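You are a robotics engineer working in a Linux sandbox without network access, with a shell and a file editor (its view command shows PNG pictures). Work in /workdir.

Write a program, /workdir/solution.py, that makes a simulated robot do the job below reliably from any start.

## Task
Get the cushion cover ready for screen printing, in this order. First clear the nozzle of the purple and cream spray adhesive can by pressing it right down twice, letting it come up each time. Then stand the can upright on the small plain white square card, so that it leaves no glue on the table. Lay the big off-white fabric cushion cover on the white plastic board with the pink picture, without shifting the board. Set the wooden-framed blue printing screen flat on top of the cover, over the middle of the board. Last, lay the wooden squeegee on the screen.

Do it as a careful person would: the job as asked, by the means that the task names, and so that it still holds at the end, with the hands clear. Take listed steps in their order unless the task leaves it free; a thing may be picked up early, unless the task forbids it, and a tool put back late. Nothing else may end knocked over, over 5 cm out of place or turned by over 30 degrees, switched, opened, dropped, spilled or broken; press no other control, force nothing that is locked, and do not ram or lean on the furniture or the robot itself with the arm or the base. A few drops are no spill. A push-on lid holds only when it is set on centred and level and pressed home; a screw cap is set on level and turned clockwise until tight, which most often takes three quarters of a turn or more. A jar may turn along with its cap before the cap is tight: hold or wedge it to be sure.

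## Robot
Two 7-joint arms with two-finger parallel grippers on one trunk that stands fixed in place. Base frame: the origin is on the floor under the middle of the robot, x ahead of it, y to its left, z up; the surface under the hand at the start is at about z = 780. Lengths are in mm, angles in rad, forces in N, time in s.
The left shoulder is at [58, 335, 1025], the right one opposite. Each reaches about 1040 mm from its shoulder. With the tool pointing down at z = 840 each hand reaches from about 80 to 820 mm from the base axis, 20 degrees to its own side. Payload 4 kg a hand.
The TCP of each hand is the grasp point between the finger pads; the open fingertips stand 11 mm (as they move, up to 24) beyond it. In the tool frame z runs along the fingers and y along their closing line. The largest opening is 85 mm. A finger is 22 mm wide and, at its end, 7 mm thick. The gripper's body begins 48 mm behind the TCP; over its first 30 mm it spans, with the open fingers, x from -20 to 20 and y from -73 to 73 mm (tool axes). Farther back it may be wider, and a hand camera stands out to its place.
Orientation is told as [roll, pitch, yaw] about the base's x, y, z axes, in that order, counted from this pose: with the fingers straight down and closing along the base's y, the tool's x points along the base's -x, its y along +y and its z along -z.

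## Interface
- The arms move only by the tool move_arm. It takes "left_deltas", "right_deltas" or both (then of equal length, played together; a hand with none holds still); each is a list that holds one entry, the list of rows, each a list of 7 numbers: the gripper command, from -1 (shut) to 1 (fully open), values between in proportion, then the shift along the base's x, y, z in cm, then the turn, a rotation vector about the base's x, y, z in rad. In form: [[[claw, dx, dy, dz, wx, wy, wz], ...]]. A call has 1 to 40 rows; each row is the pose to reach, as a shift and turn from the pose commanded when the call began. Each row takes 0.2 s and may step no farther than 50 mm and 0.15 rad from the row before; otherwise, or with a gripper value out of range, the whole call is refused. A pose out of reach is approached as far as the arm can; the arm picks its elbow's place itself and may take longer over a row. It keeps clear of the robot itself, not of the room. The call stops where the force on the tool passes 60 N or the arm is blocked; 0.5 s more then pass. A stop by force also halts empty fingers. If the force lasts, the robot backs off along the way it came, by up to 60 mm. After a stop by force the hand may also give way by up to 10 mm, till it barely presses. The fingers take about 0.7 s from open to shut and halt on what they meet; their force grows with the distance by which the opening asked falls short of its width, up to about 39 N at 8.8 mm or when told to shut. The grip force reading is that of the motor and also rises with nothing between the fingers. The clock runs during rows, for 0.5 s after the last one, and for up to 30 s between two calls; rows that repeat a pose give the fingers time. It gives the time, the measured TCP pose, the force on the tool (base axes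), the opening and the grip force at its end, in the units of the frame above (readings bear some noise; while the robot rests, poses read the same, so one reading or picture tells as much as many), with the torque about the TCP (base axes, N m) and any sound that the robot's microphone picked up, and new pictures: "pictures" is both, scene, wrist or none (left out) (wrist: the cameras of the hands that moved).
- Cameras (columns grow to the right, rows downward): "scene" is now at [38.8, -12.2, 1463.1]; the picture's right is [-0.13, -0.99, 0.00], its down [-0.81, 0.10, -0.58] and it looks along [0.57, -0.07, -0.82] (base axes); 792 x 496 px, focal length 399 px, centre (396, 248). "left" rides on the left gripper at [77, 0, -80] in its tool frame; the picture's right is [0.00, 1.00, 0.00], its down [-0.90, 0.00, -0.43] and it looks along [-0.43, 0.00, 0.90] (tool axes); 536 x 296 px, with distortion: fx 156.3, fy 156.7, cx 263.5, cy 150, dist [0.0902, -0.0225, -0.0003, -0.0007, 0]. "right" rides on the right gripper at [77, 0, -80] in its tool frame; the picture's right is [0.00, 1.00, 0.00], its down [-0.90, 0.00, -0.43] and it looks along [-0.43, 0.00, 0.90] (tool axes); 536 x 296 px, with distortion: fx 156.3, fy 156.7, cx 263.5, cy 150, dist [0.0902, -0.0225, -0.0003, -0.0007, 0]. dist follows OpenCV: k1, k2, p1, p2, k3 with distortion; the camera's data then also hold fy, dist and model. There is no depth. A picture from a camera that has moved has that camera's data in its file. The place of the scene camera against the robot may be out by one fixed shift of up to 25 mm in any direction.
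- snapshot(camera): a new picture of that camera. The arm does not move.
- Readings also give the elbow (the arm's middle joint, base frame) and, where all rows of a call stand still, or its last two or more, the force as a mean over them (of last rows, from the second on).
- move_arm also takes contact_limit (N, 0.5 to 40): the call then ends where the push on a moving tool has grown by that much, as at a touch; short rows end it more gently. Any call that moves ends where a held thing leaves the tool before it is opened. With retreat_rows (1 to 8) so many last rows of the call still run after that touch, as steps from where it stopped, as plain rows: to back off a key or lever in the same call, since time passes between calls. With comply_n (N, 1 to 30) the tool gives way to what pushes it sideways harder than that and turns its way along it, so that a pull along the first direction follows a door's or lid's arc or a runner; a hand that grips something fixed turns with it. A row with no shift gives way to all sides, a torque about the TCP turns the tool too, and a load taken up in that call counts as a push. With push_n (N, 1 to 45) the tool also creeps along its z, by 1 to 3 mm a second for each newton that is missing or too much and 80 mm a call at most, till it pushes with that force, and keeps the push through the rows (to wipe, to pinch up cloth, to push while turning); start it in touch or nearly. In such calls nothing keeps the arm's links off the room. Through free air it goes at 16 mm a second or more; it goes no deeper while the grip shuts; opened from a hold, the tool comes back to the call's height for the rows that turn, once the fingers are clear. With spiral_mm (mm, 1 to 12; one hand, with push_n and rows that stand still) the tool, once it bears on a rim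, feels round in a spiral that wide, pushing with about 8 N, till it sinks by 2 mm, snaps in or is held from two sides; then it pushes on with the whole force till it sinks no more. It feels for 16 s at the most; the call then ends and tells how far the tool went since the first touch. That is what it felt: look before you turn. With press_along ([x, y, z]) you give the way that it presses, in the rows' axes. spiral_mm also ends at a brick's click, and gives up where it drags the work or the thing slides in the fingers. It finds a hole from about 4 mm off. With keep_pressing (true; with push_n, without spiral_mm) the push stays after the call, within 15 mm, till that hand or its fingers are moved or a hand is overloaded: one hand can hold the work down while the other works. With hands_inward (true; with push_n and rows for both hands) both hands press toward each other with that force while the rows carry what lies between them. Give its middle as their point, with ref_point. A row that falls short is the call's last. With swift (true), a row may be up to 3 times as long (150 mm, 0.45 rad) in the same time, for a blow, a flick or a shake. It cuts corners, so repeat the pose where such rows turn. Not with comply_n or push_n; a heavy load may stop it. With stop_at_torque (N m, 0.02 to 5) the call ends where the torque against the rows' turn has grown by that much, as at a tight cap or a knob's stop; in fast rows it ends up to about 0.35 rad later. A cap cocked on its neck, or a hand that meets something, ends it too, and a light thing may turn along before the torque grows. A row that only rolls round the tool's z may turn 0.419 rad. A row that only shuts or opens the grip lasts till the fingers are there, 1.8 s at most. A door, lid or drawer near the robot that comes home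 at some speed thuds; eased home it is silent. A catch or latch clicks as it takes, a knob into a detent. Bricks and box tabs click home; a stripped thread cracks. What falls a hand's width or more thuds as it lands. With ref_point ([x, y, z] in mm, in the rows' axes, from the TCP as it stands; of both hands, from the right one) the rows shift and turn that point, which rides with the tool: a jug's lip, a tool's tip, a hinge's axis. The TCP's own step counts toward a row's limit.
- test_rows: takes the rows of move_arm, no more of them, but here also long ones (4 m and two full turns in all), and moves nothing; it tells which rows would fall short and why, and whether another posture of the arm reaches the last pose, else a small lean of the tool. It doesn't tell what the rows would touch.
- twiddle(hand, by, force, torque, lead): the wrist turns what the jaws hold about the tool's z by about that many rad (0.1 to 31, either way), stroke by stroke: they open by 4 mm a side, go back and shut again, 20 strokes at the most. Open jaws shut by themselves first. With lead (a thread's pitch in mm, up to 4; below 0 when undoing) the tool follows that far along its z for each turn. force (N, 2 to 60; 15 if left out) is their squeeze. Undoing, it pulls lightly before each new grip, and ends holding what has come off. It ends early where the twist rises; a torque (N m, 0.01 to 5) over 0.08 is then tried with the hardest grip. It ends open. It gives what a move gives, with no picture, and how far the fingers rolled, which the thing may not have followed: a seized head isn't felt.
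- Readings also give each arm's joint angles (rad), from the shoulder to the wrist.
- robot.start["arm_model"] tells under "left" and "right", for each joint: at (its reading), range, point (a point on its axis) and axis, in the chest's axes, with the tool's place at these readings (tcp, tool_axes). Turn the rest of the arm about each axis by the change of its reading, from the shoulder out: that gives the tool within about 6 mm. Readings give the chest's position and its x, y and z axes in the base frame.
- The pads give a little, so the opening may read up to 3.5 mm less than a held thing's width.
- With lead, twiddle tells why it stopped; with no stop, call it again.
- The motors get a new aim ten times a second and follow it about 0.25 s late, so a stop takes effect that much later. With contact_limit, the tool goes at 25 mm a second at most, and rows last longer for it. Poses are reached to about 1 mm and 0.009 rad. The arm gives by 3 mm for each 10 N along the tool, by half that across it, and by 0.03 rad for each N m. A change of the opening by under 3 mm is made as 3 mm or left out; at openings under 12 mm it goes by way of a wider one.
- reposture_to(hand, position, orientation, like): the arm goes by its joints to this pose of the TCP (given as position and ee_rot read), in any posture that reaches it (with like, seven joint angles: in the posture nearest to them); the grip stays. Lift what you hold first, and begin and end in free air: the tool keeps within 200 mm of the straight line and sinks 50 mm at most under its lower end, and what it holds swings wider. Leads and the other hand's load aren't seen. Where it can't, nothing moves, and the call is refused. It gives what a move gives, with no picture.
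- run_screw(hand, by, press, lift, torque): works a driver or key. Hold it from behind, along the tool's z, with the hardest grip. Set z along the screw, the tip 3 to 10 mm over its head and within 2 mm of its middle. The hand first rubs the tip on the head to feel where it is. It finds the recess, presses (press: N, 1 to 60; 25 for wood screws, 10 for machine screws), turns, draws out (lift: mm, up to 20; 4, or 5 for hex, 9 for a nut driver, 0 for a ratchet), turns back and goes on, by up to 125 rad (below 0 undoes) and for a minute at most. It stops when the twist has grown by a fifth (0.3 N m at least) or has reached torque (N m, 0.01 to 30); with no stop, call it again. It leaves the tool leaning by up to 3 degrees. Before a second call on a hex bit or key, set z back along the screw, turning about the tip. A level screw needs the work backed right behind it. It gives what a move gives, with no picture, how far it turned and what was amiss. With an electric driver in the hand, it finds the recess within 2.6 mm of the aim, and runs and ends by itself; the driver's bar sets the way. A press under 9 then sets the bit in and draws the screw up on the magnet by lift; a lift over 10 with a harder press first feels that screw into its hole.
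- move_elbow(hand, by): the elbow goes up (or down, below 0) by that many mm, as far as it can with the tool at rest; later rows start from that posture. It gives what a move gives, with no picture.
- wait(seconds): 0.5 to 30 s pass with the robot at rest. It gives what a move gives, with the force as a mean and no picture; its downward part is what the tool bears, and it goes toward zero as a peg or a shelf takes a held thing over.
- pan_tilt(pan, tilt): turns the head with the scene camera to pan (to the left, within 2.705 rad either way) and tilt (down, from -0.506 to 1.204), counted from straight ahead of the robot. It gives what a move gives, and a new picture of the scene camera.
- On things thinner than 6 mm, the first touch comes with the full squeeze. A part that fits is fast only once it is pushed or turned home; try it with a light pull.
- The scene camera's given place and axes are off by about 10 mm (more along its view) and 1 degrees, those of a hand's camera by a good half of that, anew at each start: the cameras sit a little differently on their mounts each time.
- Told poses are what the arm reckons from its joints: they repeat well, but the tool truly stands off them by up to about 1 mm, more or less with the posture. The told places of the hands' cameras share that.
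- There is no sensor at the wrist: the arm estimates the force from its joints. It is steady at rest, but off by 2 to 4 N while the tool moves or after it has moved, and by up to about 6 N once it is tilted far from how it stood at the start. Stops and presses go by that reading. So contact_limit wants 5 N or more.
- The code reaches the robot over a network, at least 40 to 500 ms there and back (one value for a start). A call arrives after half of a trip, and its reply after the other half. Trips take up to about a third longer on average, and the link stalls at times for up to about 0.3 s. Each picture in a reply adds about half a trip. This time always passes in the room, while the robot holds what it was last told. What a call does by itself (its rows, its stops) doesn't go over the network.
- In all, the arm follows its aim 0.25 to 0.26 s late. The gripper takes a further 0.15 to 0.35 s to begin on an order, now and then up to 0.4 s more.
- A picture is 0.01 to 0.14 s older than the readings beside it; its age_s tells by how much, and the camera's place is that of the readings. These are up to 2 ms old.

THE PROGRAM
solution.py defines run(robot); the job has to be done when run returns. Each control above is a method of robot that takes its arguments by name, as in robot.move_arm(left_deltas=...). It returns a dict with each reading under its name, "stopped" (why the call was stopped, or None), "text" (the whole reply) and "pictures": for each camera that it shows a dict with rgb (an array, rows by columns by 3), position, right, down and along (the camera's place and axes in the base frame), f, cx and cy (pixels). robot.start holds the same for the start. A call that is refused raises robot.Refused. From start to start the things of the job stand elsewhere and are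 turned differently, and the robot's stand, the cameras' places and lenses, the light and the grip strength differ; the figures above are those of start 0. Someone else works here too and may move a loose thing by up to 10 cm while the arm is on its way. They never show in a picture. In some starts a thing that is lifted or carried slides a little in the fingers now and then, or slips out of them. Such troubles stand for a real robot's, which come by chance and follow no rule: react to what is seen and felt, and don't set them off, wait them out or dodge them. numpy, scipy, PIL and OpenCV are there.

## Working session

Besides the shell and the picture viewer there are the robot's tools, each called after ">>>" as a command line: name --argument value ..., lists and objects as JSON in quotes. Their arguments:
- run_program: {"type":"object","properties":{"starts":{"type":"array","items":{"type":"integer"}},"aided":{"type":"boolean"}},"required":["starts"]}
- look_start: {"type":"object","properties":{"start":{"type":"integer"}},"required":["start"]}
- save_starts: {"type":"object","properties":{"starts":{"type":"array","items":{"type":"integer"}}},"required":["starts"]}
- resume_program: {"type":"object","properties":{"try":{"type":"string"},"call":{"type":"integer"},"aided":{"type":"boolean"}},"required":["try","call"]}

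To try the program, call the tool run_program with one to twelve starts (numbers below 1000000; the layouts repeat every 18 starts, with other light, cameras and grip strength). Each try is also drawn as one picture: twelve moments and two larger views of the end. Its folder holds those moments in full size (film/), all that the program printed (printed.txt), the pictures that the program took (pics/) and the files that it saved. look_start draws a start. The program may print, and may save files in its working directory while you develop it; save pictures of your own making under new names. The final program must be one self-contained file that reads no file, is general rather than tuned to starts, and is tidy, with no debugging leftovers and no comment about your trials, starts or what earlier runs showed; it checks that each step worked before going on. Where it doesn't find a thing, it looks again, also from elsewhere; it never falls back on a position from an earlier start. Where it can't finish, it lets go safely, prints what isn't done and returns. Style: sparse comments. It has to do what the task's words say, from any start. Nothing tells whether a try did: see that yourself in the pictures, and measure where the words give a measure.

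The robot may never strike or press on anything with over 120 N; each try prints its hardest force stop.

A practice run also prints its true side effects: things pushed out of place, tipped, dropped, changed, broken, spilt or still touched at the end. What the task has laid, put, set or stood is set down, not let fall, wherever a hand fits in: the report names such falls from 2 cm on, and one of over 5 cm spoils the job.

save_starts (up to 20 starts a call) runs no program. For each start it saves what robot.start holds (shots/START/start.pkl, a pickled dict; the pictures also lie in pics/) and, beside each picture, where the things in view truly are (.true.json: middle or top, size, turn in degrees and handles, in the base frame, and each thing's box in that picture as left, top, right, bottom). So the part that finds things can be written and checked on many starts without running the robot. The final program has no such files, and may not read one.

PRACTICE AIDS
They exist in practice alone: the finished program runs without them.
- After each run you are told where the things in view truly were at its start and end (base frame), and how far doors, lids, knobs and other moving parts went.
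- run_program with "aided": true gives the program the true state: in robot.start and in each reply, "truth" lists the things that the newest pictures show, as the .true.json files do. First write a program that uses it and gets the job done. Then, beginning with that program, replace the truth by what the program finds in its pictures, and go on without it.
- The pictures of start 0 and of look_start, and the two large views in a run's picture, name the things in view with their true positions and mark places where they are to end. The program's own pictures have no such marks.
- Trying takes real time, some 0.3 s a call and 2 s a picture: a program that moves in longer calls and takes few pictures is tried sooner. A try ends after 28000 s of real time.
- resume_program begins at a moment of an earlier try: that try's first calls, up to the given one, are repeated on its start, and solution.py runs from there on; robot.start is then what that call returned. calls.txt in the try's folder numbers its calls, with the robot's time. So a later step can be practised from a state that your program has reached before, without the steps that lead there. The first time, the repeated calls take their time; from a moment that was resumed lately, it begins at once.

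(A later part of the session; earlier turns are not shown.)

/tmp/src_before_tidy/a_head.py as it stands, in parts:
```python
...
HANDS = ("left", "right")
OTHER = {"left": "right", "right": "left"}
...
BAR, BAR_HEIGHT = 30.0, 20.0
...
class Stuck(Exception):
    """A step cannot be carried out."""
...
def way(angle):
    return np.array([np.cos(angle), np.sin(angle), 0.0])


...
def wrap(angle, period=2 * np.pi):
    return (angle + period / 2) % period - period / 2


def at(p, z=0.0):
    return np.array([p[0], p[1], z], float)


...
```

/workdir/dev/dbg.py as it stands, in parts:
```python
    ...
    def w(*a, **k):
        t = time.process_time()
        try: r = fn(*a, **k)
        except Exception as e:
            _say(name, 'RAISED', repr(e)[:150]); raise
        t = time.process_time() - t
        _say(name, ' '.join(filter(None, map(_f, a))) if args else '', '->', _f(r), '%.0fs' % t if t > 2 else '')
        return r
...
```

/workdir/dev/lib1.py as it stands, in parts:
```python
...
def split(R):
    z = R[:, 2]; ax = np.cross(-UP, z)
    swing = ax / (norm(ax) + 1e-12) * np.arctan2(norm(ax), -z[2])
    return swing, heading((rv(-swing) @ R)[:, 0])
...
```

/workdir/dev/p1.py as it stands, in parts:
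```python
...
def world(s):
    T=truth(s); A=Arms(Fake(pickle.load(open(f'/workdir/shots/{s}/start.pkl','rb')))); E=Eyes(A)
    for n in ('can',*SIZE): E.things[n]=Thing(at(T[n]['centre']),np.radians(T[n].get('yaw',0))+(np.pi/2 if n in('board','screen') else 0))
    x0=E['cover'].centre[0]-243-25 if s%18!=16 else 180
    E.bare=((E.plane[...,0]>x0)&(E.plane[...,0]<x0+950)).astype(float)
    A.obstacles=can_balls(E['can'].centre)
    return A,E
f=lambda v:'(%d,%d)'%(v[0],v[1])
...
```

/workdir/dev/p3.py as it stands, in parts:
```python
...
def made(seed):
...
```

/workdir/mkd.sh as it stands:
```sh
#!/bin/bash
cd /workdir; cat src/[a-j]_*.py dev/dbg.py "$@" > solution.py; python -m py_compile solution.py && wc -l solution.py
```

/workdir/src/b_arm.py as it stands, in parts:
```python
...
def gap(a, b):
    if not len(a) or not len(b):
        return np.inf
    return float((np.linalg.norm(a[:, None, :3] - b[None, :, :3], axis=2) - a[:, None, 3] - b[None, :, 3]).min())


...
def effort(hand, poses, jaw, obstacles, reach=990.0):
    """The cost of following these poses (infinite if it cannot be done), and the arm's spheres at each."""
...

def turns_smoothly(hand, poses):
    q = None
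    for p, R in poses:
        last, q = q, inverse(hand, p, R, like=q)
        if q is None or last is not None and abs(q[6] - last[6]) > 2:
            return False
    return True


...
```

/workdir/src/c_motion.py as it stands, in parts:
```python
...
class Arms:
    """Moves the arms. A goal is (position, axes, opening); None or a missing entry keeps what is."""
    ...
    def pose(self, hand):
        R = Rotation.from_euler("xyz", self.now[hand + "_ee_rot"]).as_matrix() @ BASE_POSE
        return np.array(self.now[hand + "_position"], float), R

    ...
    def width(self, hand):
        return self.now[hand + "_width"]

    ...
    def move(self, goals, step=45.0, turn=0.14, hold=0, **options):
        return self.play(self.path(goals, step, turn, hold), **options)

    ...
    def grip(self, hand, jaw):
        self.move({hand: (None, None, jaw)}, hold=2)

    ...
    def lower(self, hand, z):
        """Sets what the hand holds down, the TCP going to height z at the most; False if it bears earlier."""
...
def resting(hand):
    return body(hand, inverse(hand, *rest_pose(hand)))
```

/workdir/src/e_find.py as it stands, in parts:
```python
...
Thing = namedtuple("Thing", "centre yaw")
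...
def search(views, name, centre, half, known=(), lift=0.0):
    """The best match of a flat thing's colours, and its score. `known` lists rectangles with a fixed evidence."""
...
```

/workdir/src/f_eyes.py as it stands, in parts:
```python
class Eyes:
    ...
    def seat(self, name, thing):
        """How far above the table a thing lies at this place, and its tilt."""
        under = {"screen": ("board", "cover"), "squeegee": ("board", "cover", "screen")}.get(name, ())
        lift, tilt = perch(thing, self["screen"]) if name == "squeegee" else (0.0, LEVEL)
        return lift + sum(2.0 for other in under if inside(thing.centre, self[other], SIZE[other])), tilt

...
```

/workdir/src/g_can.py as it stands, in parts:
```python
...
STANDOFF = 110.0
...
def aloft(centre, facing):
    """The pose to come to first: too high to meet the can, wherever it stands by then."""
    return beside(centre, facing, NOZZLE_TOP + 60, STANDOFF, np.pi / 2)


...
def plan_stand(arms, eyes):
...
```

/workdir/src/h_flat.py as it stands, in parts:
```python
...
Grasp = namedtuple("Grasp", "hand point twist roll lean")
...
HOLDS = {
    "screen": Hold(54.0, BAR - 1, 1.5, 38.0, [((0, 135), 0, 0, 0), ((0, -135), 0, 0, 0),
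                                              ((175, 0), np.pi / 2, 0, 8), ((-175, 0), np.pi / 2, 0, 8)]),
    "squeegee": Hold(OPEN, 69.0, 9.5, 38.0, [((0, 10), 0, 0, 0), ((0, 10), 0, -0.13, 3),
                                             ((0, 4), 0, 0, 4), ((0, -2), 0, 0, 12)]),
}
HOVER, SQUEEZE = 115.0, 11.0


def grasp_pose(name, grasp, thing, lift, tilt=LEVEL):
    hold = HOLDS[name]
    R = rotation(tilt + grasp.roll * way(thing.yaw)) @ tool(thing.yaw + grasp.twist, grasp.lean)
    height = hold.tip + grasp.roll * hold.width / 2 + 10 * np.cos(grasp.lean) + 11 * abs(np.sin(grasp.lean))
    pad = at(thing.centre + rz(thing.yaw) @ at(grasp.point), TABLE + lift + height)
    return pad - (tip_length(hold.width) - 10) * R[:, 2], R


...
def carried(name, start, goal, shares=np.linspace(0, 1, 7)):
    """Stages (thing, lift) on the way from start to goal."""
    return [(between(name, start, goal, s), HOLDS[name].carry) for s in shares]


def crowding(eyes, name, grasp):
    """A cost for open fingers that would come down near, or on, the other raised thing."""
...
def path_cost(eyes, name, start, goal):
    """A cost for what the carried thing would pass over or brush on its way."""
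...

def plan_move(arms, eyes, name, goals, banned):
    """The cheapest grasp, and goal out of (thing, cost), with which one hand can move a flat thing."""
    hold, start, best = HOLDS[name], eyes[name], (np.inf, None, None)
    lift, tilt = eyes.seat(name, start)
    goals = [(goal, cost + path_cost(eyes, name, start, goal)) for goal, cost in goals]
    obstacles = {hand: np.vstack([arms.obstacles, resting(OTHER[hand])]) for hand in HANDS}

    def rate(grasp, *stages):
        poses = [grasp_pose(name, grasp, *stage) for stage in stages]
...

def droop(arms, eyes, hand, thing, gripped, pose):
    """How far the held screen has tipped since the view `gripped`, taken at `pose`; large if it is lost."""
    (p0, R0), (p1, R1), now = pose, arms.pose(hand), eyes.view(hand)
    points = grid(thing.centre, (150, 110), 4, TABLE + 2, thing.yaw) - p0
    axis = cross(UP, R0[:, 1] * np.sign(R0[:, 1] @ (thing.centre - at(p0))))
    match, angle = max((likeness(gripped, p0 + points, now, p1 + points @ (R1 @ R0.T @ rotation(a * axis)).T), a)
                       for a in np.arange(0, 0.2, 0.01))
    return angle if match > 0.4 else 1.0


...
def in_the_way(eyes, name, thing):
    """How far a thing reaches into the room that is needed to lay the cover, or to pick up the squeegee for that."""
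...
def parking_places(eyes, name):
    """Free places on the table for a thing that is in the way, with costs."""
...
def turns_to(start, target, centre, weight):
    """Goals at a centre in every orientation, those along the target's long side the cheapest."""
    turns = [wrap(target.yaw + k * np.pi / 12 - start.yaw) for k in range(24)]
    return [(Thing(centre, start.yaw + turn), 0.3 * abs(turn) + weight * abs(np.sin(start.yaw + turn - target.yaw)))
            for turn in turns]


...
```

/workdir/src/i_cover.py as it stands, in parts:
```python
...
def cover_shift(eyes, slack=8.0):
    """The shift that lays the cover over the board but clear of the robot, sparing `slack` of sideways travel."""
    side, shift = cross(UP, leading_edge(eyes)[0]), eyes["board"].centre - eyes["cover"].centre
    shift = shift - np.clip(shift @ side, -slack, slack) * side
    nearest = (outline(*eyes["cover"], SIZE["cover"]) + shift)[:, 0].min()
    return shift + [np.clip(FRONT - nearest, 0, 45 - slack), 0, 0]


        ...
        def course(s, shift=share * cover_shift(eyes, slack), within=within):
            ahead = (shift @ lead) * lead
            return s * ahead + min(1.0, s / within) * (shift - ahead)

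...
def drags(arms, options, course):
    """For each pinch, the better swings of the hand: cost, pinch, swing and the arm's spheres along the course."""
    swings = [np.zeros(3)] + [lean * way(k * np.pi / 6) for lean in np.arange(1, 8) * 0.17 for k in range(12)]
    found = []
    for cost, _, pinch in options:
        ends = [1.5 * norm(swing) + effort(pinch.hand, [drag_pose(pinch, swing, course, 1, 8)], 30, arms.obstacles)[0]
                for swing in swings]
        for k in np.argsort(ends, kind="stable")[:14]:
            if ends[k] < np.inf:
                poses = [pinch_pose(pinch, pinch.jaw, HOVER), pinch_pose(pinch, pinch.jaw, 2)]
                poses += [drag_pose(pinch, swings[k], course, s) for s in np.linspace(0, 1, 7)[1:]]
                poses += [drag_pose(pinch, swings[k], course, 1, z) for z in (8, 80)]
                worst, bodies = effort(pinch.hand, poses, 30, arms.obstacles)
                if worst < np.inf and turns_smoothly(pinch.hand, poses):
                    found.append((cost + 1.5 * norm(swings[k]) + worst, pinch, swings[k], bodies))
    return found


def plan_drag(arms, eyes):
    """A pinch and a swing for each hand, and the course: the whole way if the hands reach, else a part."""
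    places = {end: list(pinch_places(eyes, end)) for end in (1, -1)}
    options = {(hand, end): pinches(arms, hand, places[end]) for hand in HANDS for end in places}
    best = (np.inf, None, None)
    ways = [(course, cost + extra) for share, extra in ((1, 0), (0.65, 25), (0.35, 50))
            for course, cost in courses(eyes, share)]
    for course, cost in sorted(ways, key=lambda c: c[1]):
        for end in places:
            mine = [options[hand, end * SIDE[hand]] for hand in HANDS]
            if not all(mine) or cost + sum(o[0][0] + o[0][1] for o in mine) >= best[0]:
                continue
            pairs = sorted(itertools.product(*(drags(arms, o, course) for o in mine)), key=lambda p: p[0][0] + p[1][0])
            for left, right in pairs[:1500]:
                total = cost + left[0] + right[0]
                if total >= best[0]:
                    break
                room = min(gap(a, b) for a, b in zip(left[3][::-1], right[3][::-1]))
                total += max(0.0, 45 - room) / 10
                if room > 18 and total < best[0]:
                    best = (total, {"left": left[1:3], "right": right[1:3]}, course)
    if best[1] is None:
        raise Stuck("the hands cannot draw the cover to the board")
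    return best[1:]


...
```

View /workdir/runs/028_start417/film.png

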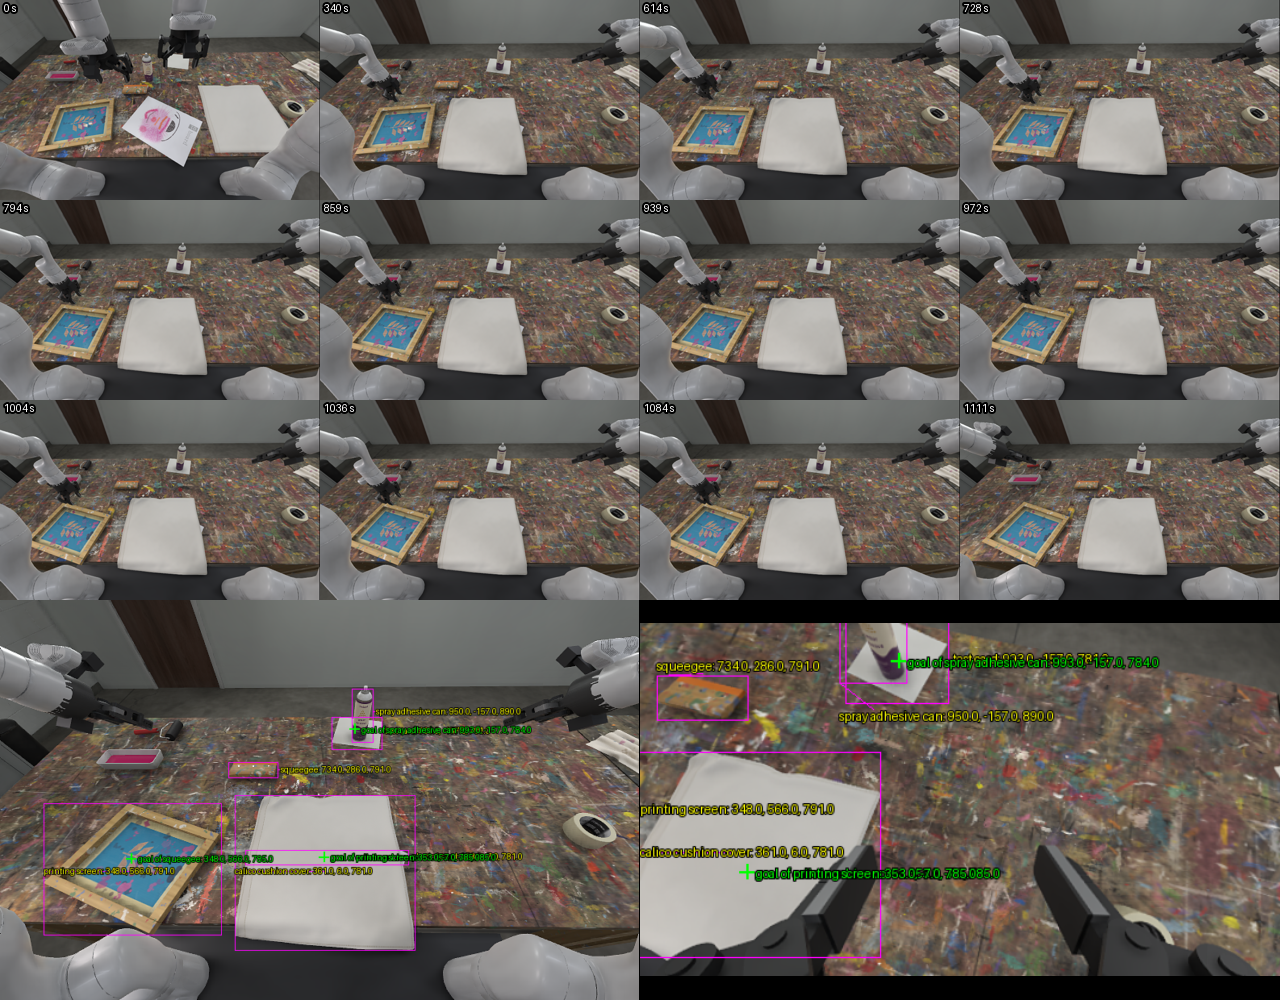

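```bash
cd /workdir && grep -n "w6[3-6]\.[0-9].* g[1-9]" runs/028_start417/trace.txt | head -4 | cut -c1-150; echo; grep -n -B4 "droop" runs/028_start417/trace.txt | grep -v "lower\|^--" | head -24 | cut -c1-150; echo; python - <<'EOF'
import glob,re
rows=[]
for d in sorted(glob.glob('/workdir/runs/0[12]*_start*')):
    try: L=open(d+'/trace.txt').read().splitlines()
    except: continue
    seq=[]; g=[]; cur=None; lean=None
    for i,l in enumerate(L):
        m=re.search(r'plan_move  -> \(\((\w)\w+ \((-?\d+) (-?\d+)\) (\S+) (\S+) (\S+)\)',l)
        if m: cur=[f'{m.group(1)}{"S" if m.group(2)!="0" else "L"} lean{m.group(6)}']; seq.append(cur)
        if 'droop' in l and cur is not None:
            mm=re.search(r'w([\d.]+).* g(\d+)$',L[i-1])
            if mm: g.append(int(mm.group(2)))
            cur.append(l.split('->')[1].split()[0])
    if g: rows.append((min(g),d[14:],[' '.join(s) for s in seq if len(s)>1][:5]))
for r in sorted(rows)[:34]: print(r)
EOF
```

```text
51:54   play 3 r[750.  95. 920.] F[ 0. -2. -0.] w64.4 el1259 err 1   g20
52:56   play 3 r[750.  94. 947.] F[-0. -3. -6.] w64.4 el1278 err 1   g20
56:60   play 12 r[852. -33. 948.] F[ 1. -2. -6.] w64.4 el1261 err 0   g20
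60:62   play 4 r[876. -64. 948.] F[-1. -1. -6.] w64.4 el1254 err 0   g20

106-102   play 8 l[508. 516. 805.] F[ 1. -1. -2.] w54.4 el1345 err 0   g0
108-104   play 3 l[508. 516. 805.] F[ 1. -1. -2.] w28.1 el1345 err 0   g18
109-106   play 6 l[509. 516. 844.] F[-0.  1. -5.] w30.1 el1362 err 1   g20
110:106 droop  -> 0.13 
123-118   play 8 l[507. 513. 805.] F[ 0. -0. -1.] w53.6 el1347 err 0   g0
125-120   play 3 l[508. 514. 805.] F[ 0. -1. -1.] w28.1 el1347 err 0   g20
126-122   play 6 l[508. 514. 843.] F[-0. -1. -5.] w30.1 el1362 err 1   g20
127:122 droop  -> 0.13 
140-135   play 7 l[507. 515. 805.] F[-1. -1.  0.] w53.6 el1347 err 0   g0
142-137   play 3 l[507. 515. 806.] F[-0. -1.  0.] w28.1 el1347 err 0   g19
143-139   play 6 l[507. 515. 843.] F[-0. -0. -6.] w29.5 el1364 err 0   g20
144:139 droop  -> 0.13 
249-297   play 7 l[506. 515. 806.] F[ 0. -0. -1.] w54.4 el1347 err 1   g0
251-299   play 3 l[506. 515. 806.] F[ 0. -0. -1.] w28.1 el1347 err 0   g18
252-301   play 6 l[507. 515. 843.] F[ 1. -1. -5.] w29.5 el1363 err 0   g20
253:301 droop  -> 0.13 
266-314   play 7 l[505. 514. 805.] F[-1. -2. -0.] w53.6 el1347 err 0   g0
268-315   play 3 l[505. 514. 806.] F[-0. -2. -0.] w28.1 el1347 err 0   g20
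269-317   play 6 l[506. 514. 844.] F[ 1. -2. -5.] w30.1 el1364 err 1   g20
270:317 droop  -> 0.13 
283-330   play 8 l[503. 514. 805.] F[ 1. -2. -1.] w53.6 el1348 err 1   g0
285-332   play 3 l[504. 515. 806.] F[ 0. -2. -1.] w28.1 el1348 err 1   g20
286-334   play 6 l[505. 515. 842.] F[ 0. -1. -6.] w29.5 el1364 err 1   g20
287:334 droop  -> 0.13 

(19, '028_start417', ['lL lean0.00 0.13', 'lL lean0.00 0.13', 'lL lean0.00 0.13', 'lL lean0.00 0.13', 'lL lean0.00 0.13'])
(20, '011_start2', ['lL lean(371,600,99) 0.03 0.03'])
(20, '014_start141', ['lL lean(372,473,104) 0.03 0.03', 'lL lean(361,-64,-0) 0.02 0.03 0.03 0.03 0.03 0.04'])
(20, '014_start2', ['lL lean(371,600,99) 0.02 0.02', 'lL lean(345,59,5) 0.02 0.13', 'lL lean(345,59,5) 0.02 0.13', 'lL lean(345,59,5) 0.03 0.03 0.04 0.04'])
(20, '015_start231', ['lL lean(372,473,104) 0.13', 'lL lean(372,473,104) 0.03 0.15', 'lL lean(360,-64,-0) 0.02', 'lL lean(360,-64,-0) 0.03 0.03 0.14', 'rL lean(360,-64,-0) 0.04 0.06 0.07'])
(20, '015_start232', ['rL lean(968,-347,-2) 0.02 0.02', 'rL lean(902,121,3) 0.02 0.03 0.04 0.04 0.04'])
(20, '020_start2', ['lL lean(371,600,99) 0.02 0.03', 'lL lean(345,59,5) 0.02 0.03 0.03 0.03 0.03 0.04'])
(20, '023_start141', ['lL lean0.00 0.03 0.03', 'lL lean0.00 0.03 0.04 0.05 0.05 0.07 0.07'])
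(20, '024_start427', ['lL lean0.00 0.04 0.05 0.06', 'lL lean0.00 0.03 0.05 0.08 0.09', 'lL lean0.00 0.03 0.07 0.10'])
(20, '027_start417', ['lL lean0.00 0.12', 'lL lean0.00 0.13', 'lL lean0.00 0.13', 'lL lean0.00 0.13'])
(21, '024_start416', ['lL lean0.00 0.05 0.05', 'lL lean0.00 0.02 0.03 0.13', 'lL lean0.00 0.02 0.03 0.03 0.04'])
(22, '015_start224', ['lL lean(480,14,16) 0.02 0.03 0.04 0.05 0.05 0.05'])
(22, '016_start316', ['lL lean(359,561,-0) 0.02 0.02 0.03', 'lL lean(334,96,4) 0.03 0.03 0.03 0.04 0.12'])
(22, '023_start224', ['lL lean0.00 0.03 0.04 0.04 0.04 0.05 0.05'])
(22, '027_start416', ['lL lean0.00 0.05 0.06'])
(23, '016_start310', ['lL lean(331,695,102) 0.03 0.05', 'lL lean(329,171,-1) 0.04 0.07 0.15', 'lL lean(329,171,-1) 0.03 0.02 0.03 0.03'])
(23, '016_start321', ['lL lean(372,474,104) 0.02 0.02', 'lL lean(360,-63,180) 0.03', 'lL lean(360,-63,180) 0.02 0.03 0.03 0.03 0.04'])
(24, '015_start221', ['lL lean(487,-16,-4) 0.03 0.03 0.03 0.03 0.03 0.03'])
(24, '016_start320', ['lL lean(479,688,-0) 0.02 0.02', 'lL lean(357,176,0) 0.03 0.03 0.03 0.03 0.03 0.03'])
(24, '020_start3', ['lL lean(389,517,99) 0.02 0.02'])
(24, '021_start3', ['lL lean(389,517,99) 0.02 0.03', 'lL lean(354,-7,59) 0.02 0.14', 'lL lean(354,-7,59) 0.03 0.02 0.02 0.03 0.03'])
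(24, '021_start7', ['lL lean(454,686,115) 0.02 0.02 0.03', 'lL lean(496,134,0) 0.02 0.02 0.02 0.02 0.02 0.02'])
(24, '024_start429', ['lL lean0.00 0.03 0.03', 'lL lean0.00 0.02 0.03 0.03 0.03 0.05 0.04'])
(25, '011_start3', ['lL lean(389,517,99) 0.06 0.07', 'lL lean(354,-6,59) 0.02 0.02 0.02 0.02 0.02 0.03'])
(25, '014_start128', ['lL lean(371,599,99) 0.02 0.02', 'lL lean(346,59,4) 0.02 0.02 0.11', 'lL lean(346,59,4) 0.02 0.13', 'rL lean(346,59,4) 0.01 0.02 0.02'])
(25, '015_start250', ['rL lean(966,-348,-2) 0.10', 'rL lean(963,-353,-4) 0.01 0.01', 'rL lean(904,120,3) 0.01 0.01 0.01 0.01 0.01'])
(25, '022_start5', ['lL lean(487,-17,-3) 0.02 0.09', 'lL lean(487,-17,-3) 0.02 0.07 0.07 0.07 0.07'])
(26, '011_start5', ['lL lean(487,-17,-3) 0.02 0.02 0.02 0.02 0.02 0.02'])
(26, '014_start127', ['lL lean(395,49,173) 0.02 0.02 0.02 0.02 0.02 0.02'])
(26, '022_start12', ['lL lean(414,591,-0) 0.02 0.02 0.02', 'lL lean(495,83,-0) 0.02 0.02 0.02 0.02 0.03'])
(27, '014_start137', ['lL lean(427,646,166) 0.01 0.02', 'lL lean(496,133,180) 0.02 0.02 0.02 0.02 0.02'])
(28, '014_start138', ['lL lean(414,544,-0) 0.03 0.12', 'lL lean(496,85,15) 0.02 0.02 0.02 0.02 0.02'])
(28, '020_start16', ['rL lean(967,-346,-2) 0.01 0.01', 'rL lean(904,121,3) 0.01 0.01 0.01 0.02 0.00'])
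(28, '022_start9', ['lL lean(465,609,128) 0.01 0.02 0.02', 'lL lean(528,46,-182) 0.01 0.02 0.02 0.02 0.02 0.02'])
```

```bash
cd /workdir && awk '$2>292 && $2<302' runs/028_start417/calls.txt; cat > dev/griptest.py <<'EOF'


def run(robot):
    robot.start = robot.wait(seconds=0.5)
    arms = Arms(robot)
    p, R = arms.pose("left")
    def tilt():
        t = [t for t in robot.snapshot(camera="scene")["truth"] if "screen" in t["name"]][0]
        return t["tilt"], t["foot_top_z"]
    for jaw, dz in ((0.0, 0), (18.0, 0), (0.0, -1.2), (0.0, 1.5), (10.0, 0), (0.0, 0)):
        arms.move({"left": (at(p, 830), R, 54.0)}, step=25, hold=1)
        arms.lower("left", 805.13 + dz)
        z = arms.pose("left")[0][2]
        arms.grip("left", jaw)
        g = arms.now["left_finger_force"]
        arms.move({"left": (at(p, 843), R)}, step=8, hold=1)
        out = [tilt()]
        for _ in range(3):
            arms.now = robot.wait(seconds=3); out.append(tilt())
        print(jaw, dz, "z%.1f" % z, "g", g, arms.now["left_finger_force"], "w", arms.width("left"), out)
        arms.lower("left", 805.13)
        arms.grip("left", 54.0)
EOF
./mkd.sh dev/griptest.py
```

```text
205 292.6 s reposture_to
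206 292.7 s snapshot
207 292.9 s snapshot
208 293.1 s snapshot
209 293.6 s test_rows
210 295.2 s move_arm
211 297.2 s move_arm
212 299.0 s move_arm
213 299.1 s snapshot
214 301.0 s move_arm
215 301.1 s snapshot
1635 solution.py
```

>>> resume_program --try "028_start417" --call 210 --aided true

```text
start 417: the program ran to its end; ended at 428 s after 79 calls; force stops 0; side effects: none; picture: runs/029_start417/film.png
truly, at the start (base frame, mm): spray nozzle middle [750.0, 95.0, 1009.0], slid to -0.0 (shut 0.0, open 3.0); spray adhesive can middle [750.0, 95.0, 888.0], turned -80.0 degrees; test card middle [993.0, -157.0, 781.0], turned -12.0 degrees; calico cushion cover middle [433.0, -514.0, 781.0], its own corners [[676.0, -753.0, 782.0], [677.0, -283.0, 781.0], [190.0, -283.0, 782.0], [189.0, -750.0, 782.0]], 100% lying open; plastic board middle [353.0, -7.0, 781.0], turned 149.0 degrees; printing screen middle [374.0, 494.0, 791.0], turned -171.0 degrees; squeegee middle [640.0, 194.0, 791.0], turned 90.0 degrees
truly, at the end (base frame, mm): spray nozzle middle [950.0, -157.0, 1010.0], slid to -0.0 (shut 0.0, open 3.0); spray adhesive can middle [950.0, -157.0, 890.0], turned -97.0 degrees; test card middle [993.0, -157.0, 781.0], turned -12.0 degrees; calico cushion cover middle [361.0, 6.0, 781.0], its own corners [[603.0, -233.0, 782.0], [599.0, 223.0, 781.0], [154.0, 231.0, 745.0], [121.0, -225.0, 758.0]], 99% lying open; plastic board middle [353.0, -7.0, 781.0], turned 149.0 degrees; printing screen middle [371.0, 498.0, 791.0], turned -172.0 degrees; squeegee middle [734.0, 286.0, 791.0], turned 90.0 degrees; ink tray middle [780.0, 800.0, 800.0], turned 90.0 degrees
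truly, parts that move: spray nozzle slides from 0 (shut) to 3 (open) mm: -0 at the start, -0 to 3 on the way, -0 at the end
0.0 0 z804.9 g 19.6 20.1 w 29.5 [(7, [780.0, 839.0]), (7, [780.0, 839.0]), (7, [780.0, 839.0]), (7, [780.0, 838.0])]
18.0 0 z804.8 g 19.9 19.9 w 30.1 [(7, [780.0, 840.0]), (7, [780.0, 840.0]), (7, [780.0, 839.0]), (7, [780.0, 839.0])]
0.0 -1.2 z804.2 g 19.5 20.0 w 29.5 [(7, [780.0, 839.0]), (7, [780.0, 839.0]), (7, [780.0, 839.0]), (7, [780.0, 838.0])]
0.0 1.5 z806.0 g 20.1 20.2 w 29.5 [(7, [780.0, 839.0]), (7, [780.0, 839.0]), (7, [780.0, 839.0]), (7, [780.0, 839.0])]
10.0 0 z804.8 g 19.9 20.0 w 29.5 [(7, [780.0, 840.0]), (7, [780.0, 839.0]), (7, [780.0, 839.0]), (7, [780.0, 839.0])]
0.0 0 z805.2 g 19.8 20.0 w 29.5 [(7, [780.0, 840.0]), (7, [780.0, 840.0]), (7, [780.0, 839.0]), (7, [780.0, 839.0])]
```

```bash
cd /workdir && cat dev/p3.py
```

```text
"""Planners on made-up layouts."""
import sys
_a=sys.argv[1:]; sys.argv=['x']
exec(open('/workdir/dev/p2.py').read())
def made(seed):
    rng=np.random.default_rng(seed); U=rng.uniform; far=seed%4==0
    A,E=world(16 if far else 1); k=-1 if far else 1
    while True:
        c=np.array([rng.choice([767,817,867]),rng.choice([414,464,514,564]),0.]) if far else np.array([rng.choice([433,433,483,483,533,583]),rng.choice([-264,-314,-364,-414,-464,-514]),0.])
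        P=lambda x,y,yaw:Thing(c+k*np.array([x,y,0.]),yaw+(k<0)*np.pi)
        E['cover']=P(0,0,0); E['squeegee']=P(207,708,np.pi/2)
        E['board']=P(U(-105,55),U(390,510),U(-.2,.2) if U()<.8 else U(0,3.14)); E['screen']=P(U(-140,40),U(770,1030),U(0,3.14))
        E['can']=P(U(265,510),U(270,625),0); E['card']=P(U(260,580),U(0,420),U(0,1.57))
        if all(apart(shape(E,a),shape(E,b))>8 for a,b in itertools.combinations(E.things,2)) and 300<E['card'].centre[0]<1012 and 380<E['can'].centre[0]<950 and E['screen'].centre[1]<700 and E['board'].centre[0]<930: break
    x0=c[0]-243 if not far else c[0]+243-950
    E.bare=((E.plane[...,0]>x0)&(E.plane[...,0]<x0+950)).astype(float)
    return A,E,' '.join(n[:3]+f(E[n].centre) for n in ('cover','board','screen','can','card'))+' b%d'%np.degrees(wrap(E['board'].yaw,np.pi))
if _a:
  for seed in (range(int(_a[0]),int(_a[1])) if _a[0]!='-' else map(int,_a[1:])):
    A,E,what=made(seed); t=time.process_time(); o=trial(A,E)
    print(seed,what,f'{time.process_time()-t:.0f}s',' | '.join(o),flush=True)
```

```bash
cd /workdir && cp -r src /tmp/src_before_pair && python - <<'EOF'
def sub(p, *pairs):
    p='src/'+p; s=open(p).read()
    for a,b in pairs:
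        assert s.count(a)==1,(p,a,s.count(a))
        s=s.replace(a,b)
    open(p,'w').write(s)
sub('g_can.py', ('NOZZLE_TOP + 60, STANDOFF, np.pi / 2)','NOZZLE_TOP + 60, STANDOFF, 1.47)'))
sub('b_arm.py', ('''def turns_smoothly(''','''def best_pair(lefts, rights, limit):
    """Of each hand's options (cost, choice, spheres), the cheapest two that keep apart: cost and choices."""
    best = (limit, None)
    for left, right in sorted(itertools.product(lefts, rights), key=lambda pair: pair[0][0] + pair[1][0])[:1500]:
        cost = left[0] + right[0]
        if cost >= best[0]:
            break
        room = min(gap(a, b) for a, b in zip(left[2], right[2]))
        cost += max(0.0, 45 - room) / 10
        if room > 18 and cost < best[0]:
            best = (cost, (left[1], right[1]))
    return best


def turns_smoothly('''))
sub('i_cover.py',
('''"""For each pinch, the better swings of the hand: cost, pinch, swing and the arm's spheres along the course."""''',
 '''"""For each pinch, the better swings of the hand: cost, (pinch, swing) and the arm's spheres on the way."""'''),
('''worst, pinch, swings[k], bodies))''','''worst, (pinch, swings[k]), bodies))'''),
('''            pairs = sorted(itertools.product(*(drags(arms, o, course) for o in mine)), key=lambda p: p[0][0] + p[1][0])
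            for left, right in pairs[:1500]:
                total = cost + left[0] + right[0]
                if total >= best[0]:
                    break
                room = min(gap(a, b) for a, b in zip(left[3][::-1], right[3][::-1]))
                total += max(0.0, 45 - room) / 10
                if room > 18 and total < best[0]:
                    best = (total, {"left": left[1:3], "right": right[1:3]}, course)
''','''            extra, pair = best_pair(*(drags(arms, o, course) for o in mine), best[0] - cost)
            if pair:
                best = (cost + extra, dict(zip(HANDS, pair)), course)
'''))
s=open('src/h_flat.py').read()
a,b=s.index('def plan_move('),s.index('def droop(')
s=s[:a]+'''def takes(eyes, name, hand, places, obstacles):
    """Yields the grasps that a hand can take on a thing where it lies: their own cost, the effort and the grasp."""
    start, (lift, tilt) = eyes[name], eyes.seat(name, eyes[name])
    for (point, twist, roll, cost), flip, k in itertools.product(places, (0, np.pi), range(-5, 6)):
        grasp = Grasp(hand, point, twist + flip, roll, 0.2 * k)
        first = grasp_effort(name, grasp, obstacles, (start, HOVER), (start, lift, tilt))[0]
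        if first < np.inf:
            yield cost + 1.5 * abs(grasp.lean) + (lift < BAR_HEIGHT / 2) * crowding(eyes, name, grasp), first, grasp


def grasp_effort(name, grasp, obstacles, *stages):
    return effort(grasp.hand, [grasp_pose(name, grasp, *stage) for stage in stages], HOLDS[name].jaw, obstacles, 930)


def move_effort(eyes, name, grasp, obstacles, goal):
    """The effort of a whole move by this grasp, and the arm's spheres on the way."""
    start, on_way = eyes[name], carried(name, eyes[name], goal)
    if (grasp_effort(name, grasp, obstacles, (goal, 0))[0] == np.inf
            or not turns_smoothly(grasp.hand, [grasp_pose(name, grasp, *stage) for stage in on_way])):
        return np.inf, []
    stages = (start, HOVER), (start, *eyes.seat(name, start)), *on_way, (goal, 0), (goal, HOVER)
    return grasp_effort(name, grasp, obstacles, *stages)


def plan_single(arms, eyes, name, goals, banned):
    """The cheapest grasp, and goal out of (thing, cost), with which one hand can move a flat thing."""
    obstacles = {hand: np.vstack([arms.obstacles, resting(OTHER[hand])]) for hand in HANDS}
    options = [(cost + extra + first, cost + extra, grasp, goal) for hand in HANDS
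               for cost, first, grasp in takes(eyes, name, hand, HOLDS[name].places, obstacles[hand])
               for goal, extra in goals if grasp not in banned]
    best = (np.inf, None)
    for bound, cost, grasp, goal in sorted(options, key=lambda option: option[0]):
        if bound >= best[0]:
            break
        cost += move_effort(eyes, name, grasp, obstacles[grasp.hand], goal)[0]
        if cost < best[0]:
            best = (cost, ((grasp,), goal))
    return best[1]


def plan_double(arms, eyes, name, goals, banned):
    """Likewise with a grasp for each hand, for a grip that is too weak to hold the screen level alone."""
    def options(hand, goal):
        rated = [(cost, grasp, *move_effort(eyes, name, grasp, arms.obstacles, goal)) for cost, _, grasp in found[hand]]
        return [(cost + worst, grasp, bodies) for cost, grasp, worst, bodies in rated if worst < np.inf]

    found = {hand: [take for take in takes(eyes, name, hand, FRAME_PLACES, arms.obstacles) if take[2] not in banned]
             for hand in HANDS}
    least = sum(min((cost + first for cost, first, _ in found[hand]), default=np.inf) for hand in HANDS)
    best = (np.inf, None)
    for goal, cost in sorted(goals, key=lambda goal: goal[1]):
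        if cost + least >= best[0]:
            break
        extra, grasps = best_pair(*(options(hand, goal) for hand in HANDS), best[0] - cost)
        if grasps:
            best = (cost + extra, (grasps, goal))
    return best[1]


def plan_move(arms, eyes, name, goals, banned, both=False):
    goals = [(goal, cost + path_cost(eyes, name, eyes[name], goal)) for goal, cost in goals]
    plan = both and plan_double(arms, eyes, name, goals, banned) or plan_single(arms, eyes, name, goals, banned)
    if not plan:
        raise Stuck(f"no hand can take the {name} where it has to go")
    return plan


'''+s[b:]
s=s.replace('''HOVER, SQUEEZE = 115.0, 11.0
''','''FRAME_PLACES = ([((x, y), 0, 0, abs(x) / 200) for x in (-105, 0, 105) for y in (-135, 135)]
                + [((x, y), np.pi / 2, 0, 0.5 + abs(y) / 200) for x in (-175, 175) for y in (-65, 0, 65)])
HOVER, SQUEEZE = 115.0, 11.0
''')
open('src/h_flat.py','w').write(s)
EOF
cat dev/p2.py; cat > dev/p5.py <<'EOF'
"""Two-hand feasibility."""
import sys
_b=sys.argv[1:]; sys.argv=['x']
exec(open('/workdir/dev/p3.py').read())
def pair_trial(A,E):
    o=[]
    h,a,off,b=plan_stand(A,E); E['can']=Thing(E['card'].centre+off,0)
    for _ in range(2):
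      for n in ('screen','squeegee'):
        if in_the_way(E,n,E[n])>0:
            t=time.process_time()
            g,goal=plan_move(A,E,n,parking_places(E,n),set(),n=='screen')
            if n=='screen': o.append(f'park{len(g)} {f(goal.centre)} {time.process_time()-t:.0f}s')
            E[n]=goal
    E['cover']=Thing(E['cover'].centre+cover_shift(E),0); t=time.process_time()
    g,goal=plan_move(A,E,'screen',turns_to(E['screen'],E['board'],E["board"].centre,8),set(),True)
    o.append(f'set{len(g)} '+' '.join(f'{x.hand[0]}{x.point}l{x.lean:.1f}' for x in g)+f' mis {np.degrees(wrap(goal.yaw-E["board"].yaw,np.pi)):.0f} {time.process_time()-t:.0f}s')
    return o
for seed in range(int(_b[1]),int(_b[2])):
    A,E=(world(seed) if _b[0]=='real' else made(seed)[:2])
    s=f(E['screen'].centre)+'%d'%np.degrees(wrap(E['screen'].yaw,np.pi))
    try: print(seed,s,' | '.join(pair_trial(A,E)),flush=True)
    except Stuck as e: print(seed,'STUCK',e)
EOF
OMP_NUM_THREADS=1 timeout 560 python dev/p5.py real 0 18
```

```text
"""Planners on layouts with one thing moved by up to 10 cm."""
__name__='x'
exec(open('/workdir/dev/p1.py').read())
def shape(E,n): return outline(*E[n],SIZE.get(n,(65,65)))
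def moved(seed):
    rng=np.random.default_rng(seed); s=seed%18; A,E=world(s)
    x0=E.plane[...,0][E.bare>0].min()
    for _ in range(200):
        n=rng.choice(['can','card','cover','board','screen','squeegee']); old=E[n]
        d=rng.uniform(50,100)*way(rng.uniform(0,7)); E[n]=Thing(old.centre+d,old.yaw+rng.normal()*0.12*(n!='can'))
        if all(apart(shape(E,n),shape(E,m))>5 for m in E.things if m!=n) and x0+30<E[n].centre[0]-SIZE.get(n,(65,65))[1]/2+30 and E[n].centre[0]+SIZE.get(n,(65,65))[1]/2<x0+950: return A,E,f'{n}{f(d)} r{np.degrees(E[n].yaw-old.yaw):.0f}'
        E[n]=old
def trial(A,E):
    o=[]
    try:
        h,a=plan_press(E['can'].centre)
        h,a,off,b=plan_stand(A,E)
        E['can']=Thing(E['card'].centre+off,0)
        for _ in range(3):
          for n in ('screen','squeegee'):
            if in_the_way(E,n,E[n])>0:
                g,goal=plan_move(A,E,n,parking_places(E,n),set()); o.append(f'park {n[:3]} {f(goal.centre-E[n].centre)} c{E.clutter(goal,SIZE[n]):.2f}'); E[n]=goal
        for _ in range(3):
          plan,course=plan_drag(A,E)
          room=min(distance_to(shape(E,'cover')+course(s),E['can'].centre) for s in np.linspace(0,1,21))-CAN_RADIUS
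          o.append(' '.join(f'{h[0]}{f(p.point-E["cover"].centre)}j{p.jaw:.0f}' for h,(p,sw) in plan.items())+f' off {f(E["cover"].centre+course(1)-E["board"].centre)} room {room:.0f}')
          E['cover']=Thing(E['cover'].centre+course(1),E['cover'].yaw)
          if cover_on_board(E): break
        g,goal=plan_move(A,E,'screen',turns_to(E['screen'],E['board'],E["board"].centre,8),set()); o.append(f'scr {G(g)} mis {np.degrees(wrap(goal.yaw-E["board"].yaw,np.pi)):.0f}'); E['screen']=goal
        g,goal=plan_move(A,E,'squeegee',turns_to(E['squeegee'],E['screen'],E['screen'].centre,0),set())
    except Stuck as e: o.append('STUCK '+str(e))
    return o
if sys.argv[0].endswith('p2.py'):
  seeds=range(int(sys.argv[1]),int(sys.argv[2])) if sys.argv[1]!='-' else map(int,sys.argv[2:])
  for seed in seeds:
    A,E,what=moved(seed); t=time.process_time(); o=trial(A,E)
    print(seed,f'L{seed%18}',what,f'{time.process_time()-t:.0f}s',' | '.join(o),flush=True)
0 (399,346)89 park2 (432,471) 7s | set2 l(105, 135)l0.0 r(0, 135)l0.8 mis 0 1s
1 (466,659)-6 set2 l(0, 135)l0.0 r(175, 65)l1.0 mis 45 4s
2 (400,500)-81 park2 (347,590) 5s | set2 l(175, 0)l-0.2 r(105, -135)l-0.6 mis 0 1s
3 (374,494)-81 park2 (395,515) 13s | set2 l(-175, 0)l0.0 r(105, -135)l0.2 mis 0 1s
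4 (306,647)-78 park2 (362,703) 13s | set2 l(0, 135)l0.0 r(105, -135)l1.0 mis -15 2s
5 (400,568)67 set2 l(0, 135)l0.0 r(-105, -135)l0.6 mis -30 3s
6 (403,565)89 park2 (443,634) 10s | set2 l(0, 135)l0.0 r(105, -135)l0.8 mis -30 2s
7 (378,553)-65 park2 (378,683) 16s | set2 l(0, -135)l0.0 r(-105, 135)l1.0 mis -45 2s
8 (371,547)5 set2 l(0, 135)l0.0 r(-175, -65)l-0.8 mis 15 1s
9 (389,475)-52 park2 (422,600) 11s | set2 l(0, -135)l0.0 r(-175, 65)l0.8 mis 0 1s
10 (396,434)0 park2 (396,639) 10s | set2 l(0, 135)l0.2 r(175, 65)l-0.8 mis 30 8s
11 (400,599)-14 park1 (438,637) 26s | set2 l(-105, 135)l-0.8 r(-175, -65)l1.0 mis -45 15s
12 (416,413)0 park2 (416,618) 7s | set2 l(0, -135)l0.2 r(175, 65)l0.8 mis 15 4s
13 (467,519)-82 park2 (426,668) 13s | set2 l(0, 135)l0.0 r(105, -135)l0.8 mis -45 4s
14 (464,663)0 set2 l(0, 135)l0.0 r(175, 65)l1.0 mis 45 6s
15 (346,371)-76 park2 (373,472) 6s | set2 l(0, 135)l0.0 r(175, -65)l0.2 mis 0 2s
16 (947,-326)-1 park1 (939,-354) 0s | set1 r(0, 135)l0.8 mis 0 0s
17 (297,498)-86 park2 (337,567) 8s | set2 l(-175, 0)l0.0 r(0, 135)l-0.8 mis 0 3s
```

```bash
cd /workdir && OMP_NUM_THREADS=1 timeout 200 python - <<'EOF'
import sys; sys.argv=['x']
exec(open('/workdir/dev/p3.py').read())
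A,E=world(16)
E['can']=Thing(E['card'].centre,0); E['squeegee']=Thing(np.array([560.,-250,0]),E['squeegee'].yaw)
E['cover']=Thing(E['cover'].centre+cover_shift(E),0)
s0=E['screen']
for dx,dy in ((0,0),(-40,0),(-80,0),(-120,0),(-160,0),(-80,-30)):
    E['screen']=Thing(s0.centre+[dx,dy,0],s0.yaw)
    n={h:len(list(takes(E,'screen',h,FRAME_PLACES,A.obstacles))) for h in HANDS}
    g,goal=plan_move(A,E,'screen',turns_to(E['screen'],E['board'],E["board"].centre,8),set(),True)
    print(dx,dy,n,' '.join(f'{x.hand[0]}{x.point}l{x.lean:.1f}' for x in g),f'mis {np.degrees(wrap(goal.yaw-E["board"].yaw,np.pi)):.0f}')
EOF
OMP_NUM_THREADS=1 timeout 360 python dev/p5.py made 0 36 | cut -c1-120
```

```text
0 0 {'left': 0, 'right': 20} r(0, 135)l0.8 mis 0
-40 0 {'left': 1, 'right': 75} l(105, -135)l1.0 r(0, 135)l0.8 mis 0
-80 0 {'left': 3, 'right': 97} l(105, -135)l-0.8 r(105, 135)l0.6 mis 0
-120 0 {'left': 8, 'right': 106} l(105, -135)l0.6 r(0, 135)l1.0 mis 0
-160 0 {'left': 14, 'right': 112} l(105, -135)l0.6 r(0, 135)l1.0 mis 0
-80 -30 {'left': 1, 'right': 98} l(105, -135)l1.0 r(105, 135)l0.6 mis 0
0 (932,-571)1 set1 r(0, -135)l0.8 mis 0 0s
1 (336,372)13 park2 (414,507) 9s | set2 l(0, -135)l0.0 r(-175, -65)l-0.4 mis 15 2s
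2 (404,606)80 park1 (404,736) 16s | set1 l(0, 135)l0.0 mis 0 0s
3 (364,465)35 park2 (429,577) 8s | set2 l(0, 135)l0.0 r(0, -135)l-0.8 mis -15 2s
4 (891,-500)-75 set1 r(0, -135)l0.4 mis -15 0s
5 (384,482)-89 set2 l(0, -135)l0.0 r(-175, 0)l0.2 mis 0 1s
6 (350,614)-20 park2 (377,662) 16s | set2 l(0, -135)l0.0 r(-175, 65)l1.0 mis 15 1s
7 (373,510)-87 set2 l(175, 0)l0.0 r(-175, 0)l-0.4 mis 15 1s
8 (755,-453)-53 set2 l(-105, -135)l1.0 r(-175, 0)l0.2 mis 0 2s
9 (560,654)57 park1 (588,701) 1s | set1 l(0, 135)l0.0 mis 0 0s
10 (377,492)49 park2 (455,626) 9s | set2 l(0, 135)l0.0 r(-105, -135)l-0.8 mis -15 6s
11 (390,430)45 park2 (430,580) 13s | set2 l(0, -135)l-0.2 r(-105, -135)l0.6 mis 60 12s
12 (812,-439)-20 park2 (784,-487) 3s | set2 l(-105, 135)l1.0 r(-105, -135)l0.4 mis 0 1s
13 (489,535)44 park2 (489,640) 9s | set2 l(0, 135)l0.0 r(-105, -135)l-0.8 mis 0 1s
14 (302,497)0 set2 l(0, 135)l0.0 r(175, -65)l-0.8 mis 0 1s
15 (331,618)-23 set2 l(0, -135)l-0.2 r(-175, 65)l0.8 mis 0 1s
16 (909,-485)-57 park1 (831,-505) 0s | set1 r(0, -135)l0.6 mis 0 0s
17 (394,498)16 park2 (401,527) 10s | set2 l(0, 135)l0.0 r(0, -135)l-0.6 mis -15 3s
18 (523,390)0 park2 (523,570) 10s | set2 l(0, -135)l0.0 r(175, 65)l-0.8 mis 15 1s
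19 (459,594)8 set2 l(0, 135)l0.0 r(-175, -65)l-0.6 mis -0 1s
20 (994,-331)-2 park1 (866,-552) 0s | set1 r(0, -135)l0.8 mis 0 0s
21 (378,484)62 set2 l(0, -135)l-0.2 r(-175, 0)l0.2 mis 0 1s
22 (570,627)-29 park1 (541,635) 0s | set1 l(0, 135)l0.0 mis 0 0s
23 (360,499)-5 set2 l(0, -135)l0.0 r(-175, 65)l0.8 mis 0 1s
24 (784,-503)23 park1 (757,-551) 0s | set1 r(0, -135)l1.0 mis 0 0s
25 (343,413)67 park2 (420,547) 8s | set2 l(105, -135)l0.0 r(-105, -135)l0.6 mis -45 10s
26 (380,602)10 set2 l(0, -135)l0.0 r(-175, -65)l-0.8 mis 15 3s
27 (413,517)80 park2 (482,557) 10s | set2 l(0, 135)l-0.2 r(-105, 135)l0.6 mis 0 2s
28 (897,-433)-8 set1 r(0, -135)l0.6 mis 0 0s
29 (403,691)-32 park1 (443,760) 23s | set1 l(0, 135)l0.0 mis 0 0s
30 (394,336)52 park2 (434,486) 15s | set2 l(175, 0)l-0.2 r(0, -135)l0.6 mis 0 2s
31 (296,675)-18 set2 l(0, -135)l0.0 r(-175, 65)l1.0 mis 0 1s
32 (965,-304)6 park1 (875,-460) 0s | set1 r(0, -135)l1.0 mis 0 0s
33 (346,598)-87 park2 (411,711) 11s | set2 l(0, -135)l0.0 r(-105, 135)l1.0 mis -30 3s
34 (408,432)-1 park2 (449,581) 7s | set2 l(0, 135)l0.0 r(175, 65)l-0.8 mis 30 4s
35 (293,523)-16 park1 (438,668) 19s | set1 l(0, 135)l0.0 mis 0 0s
```

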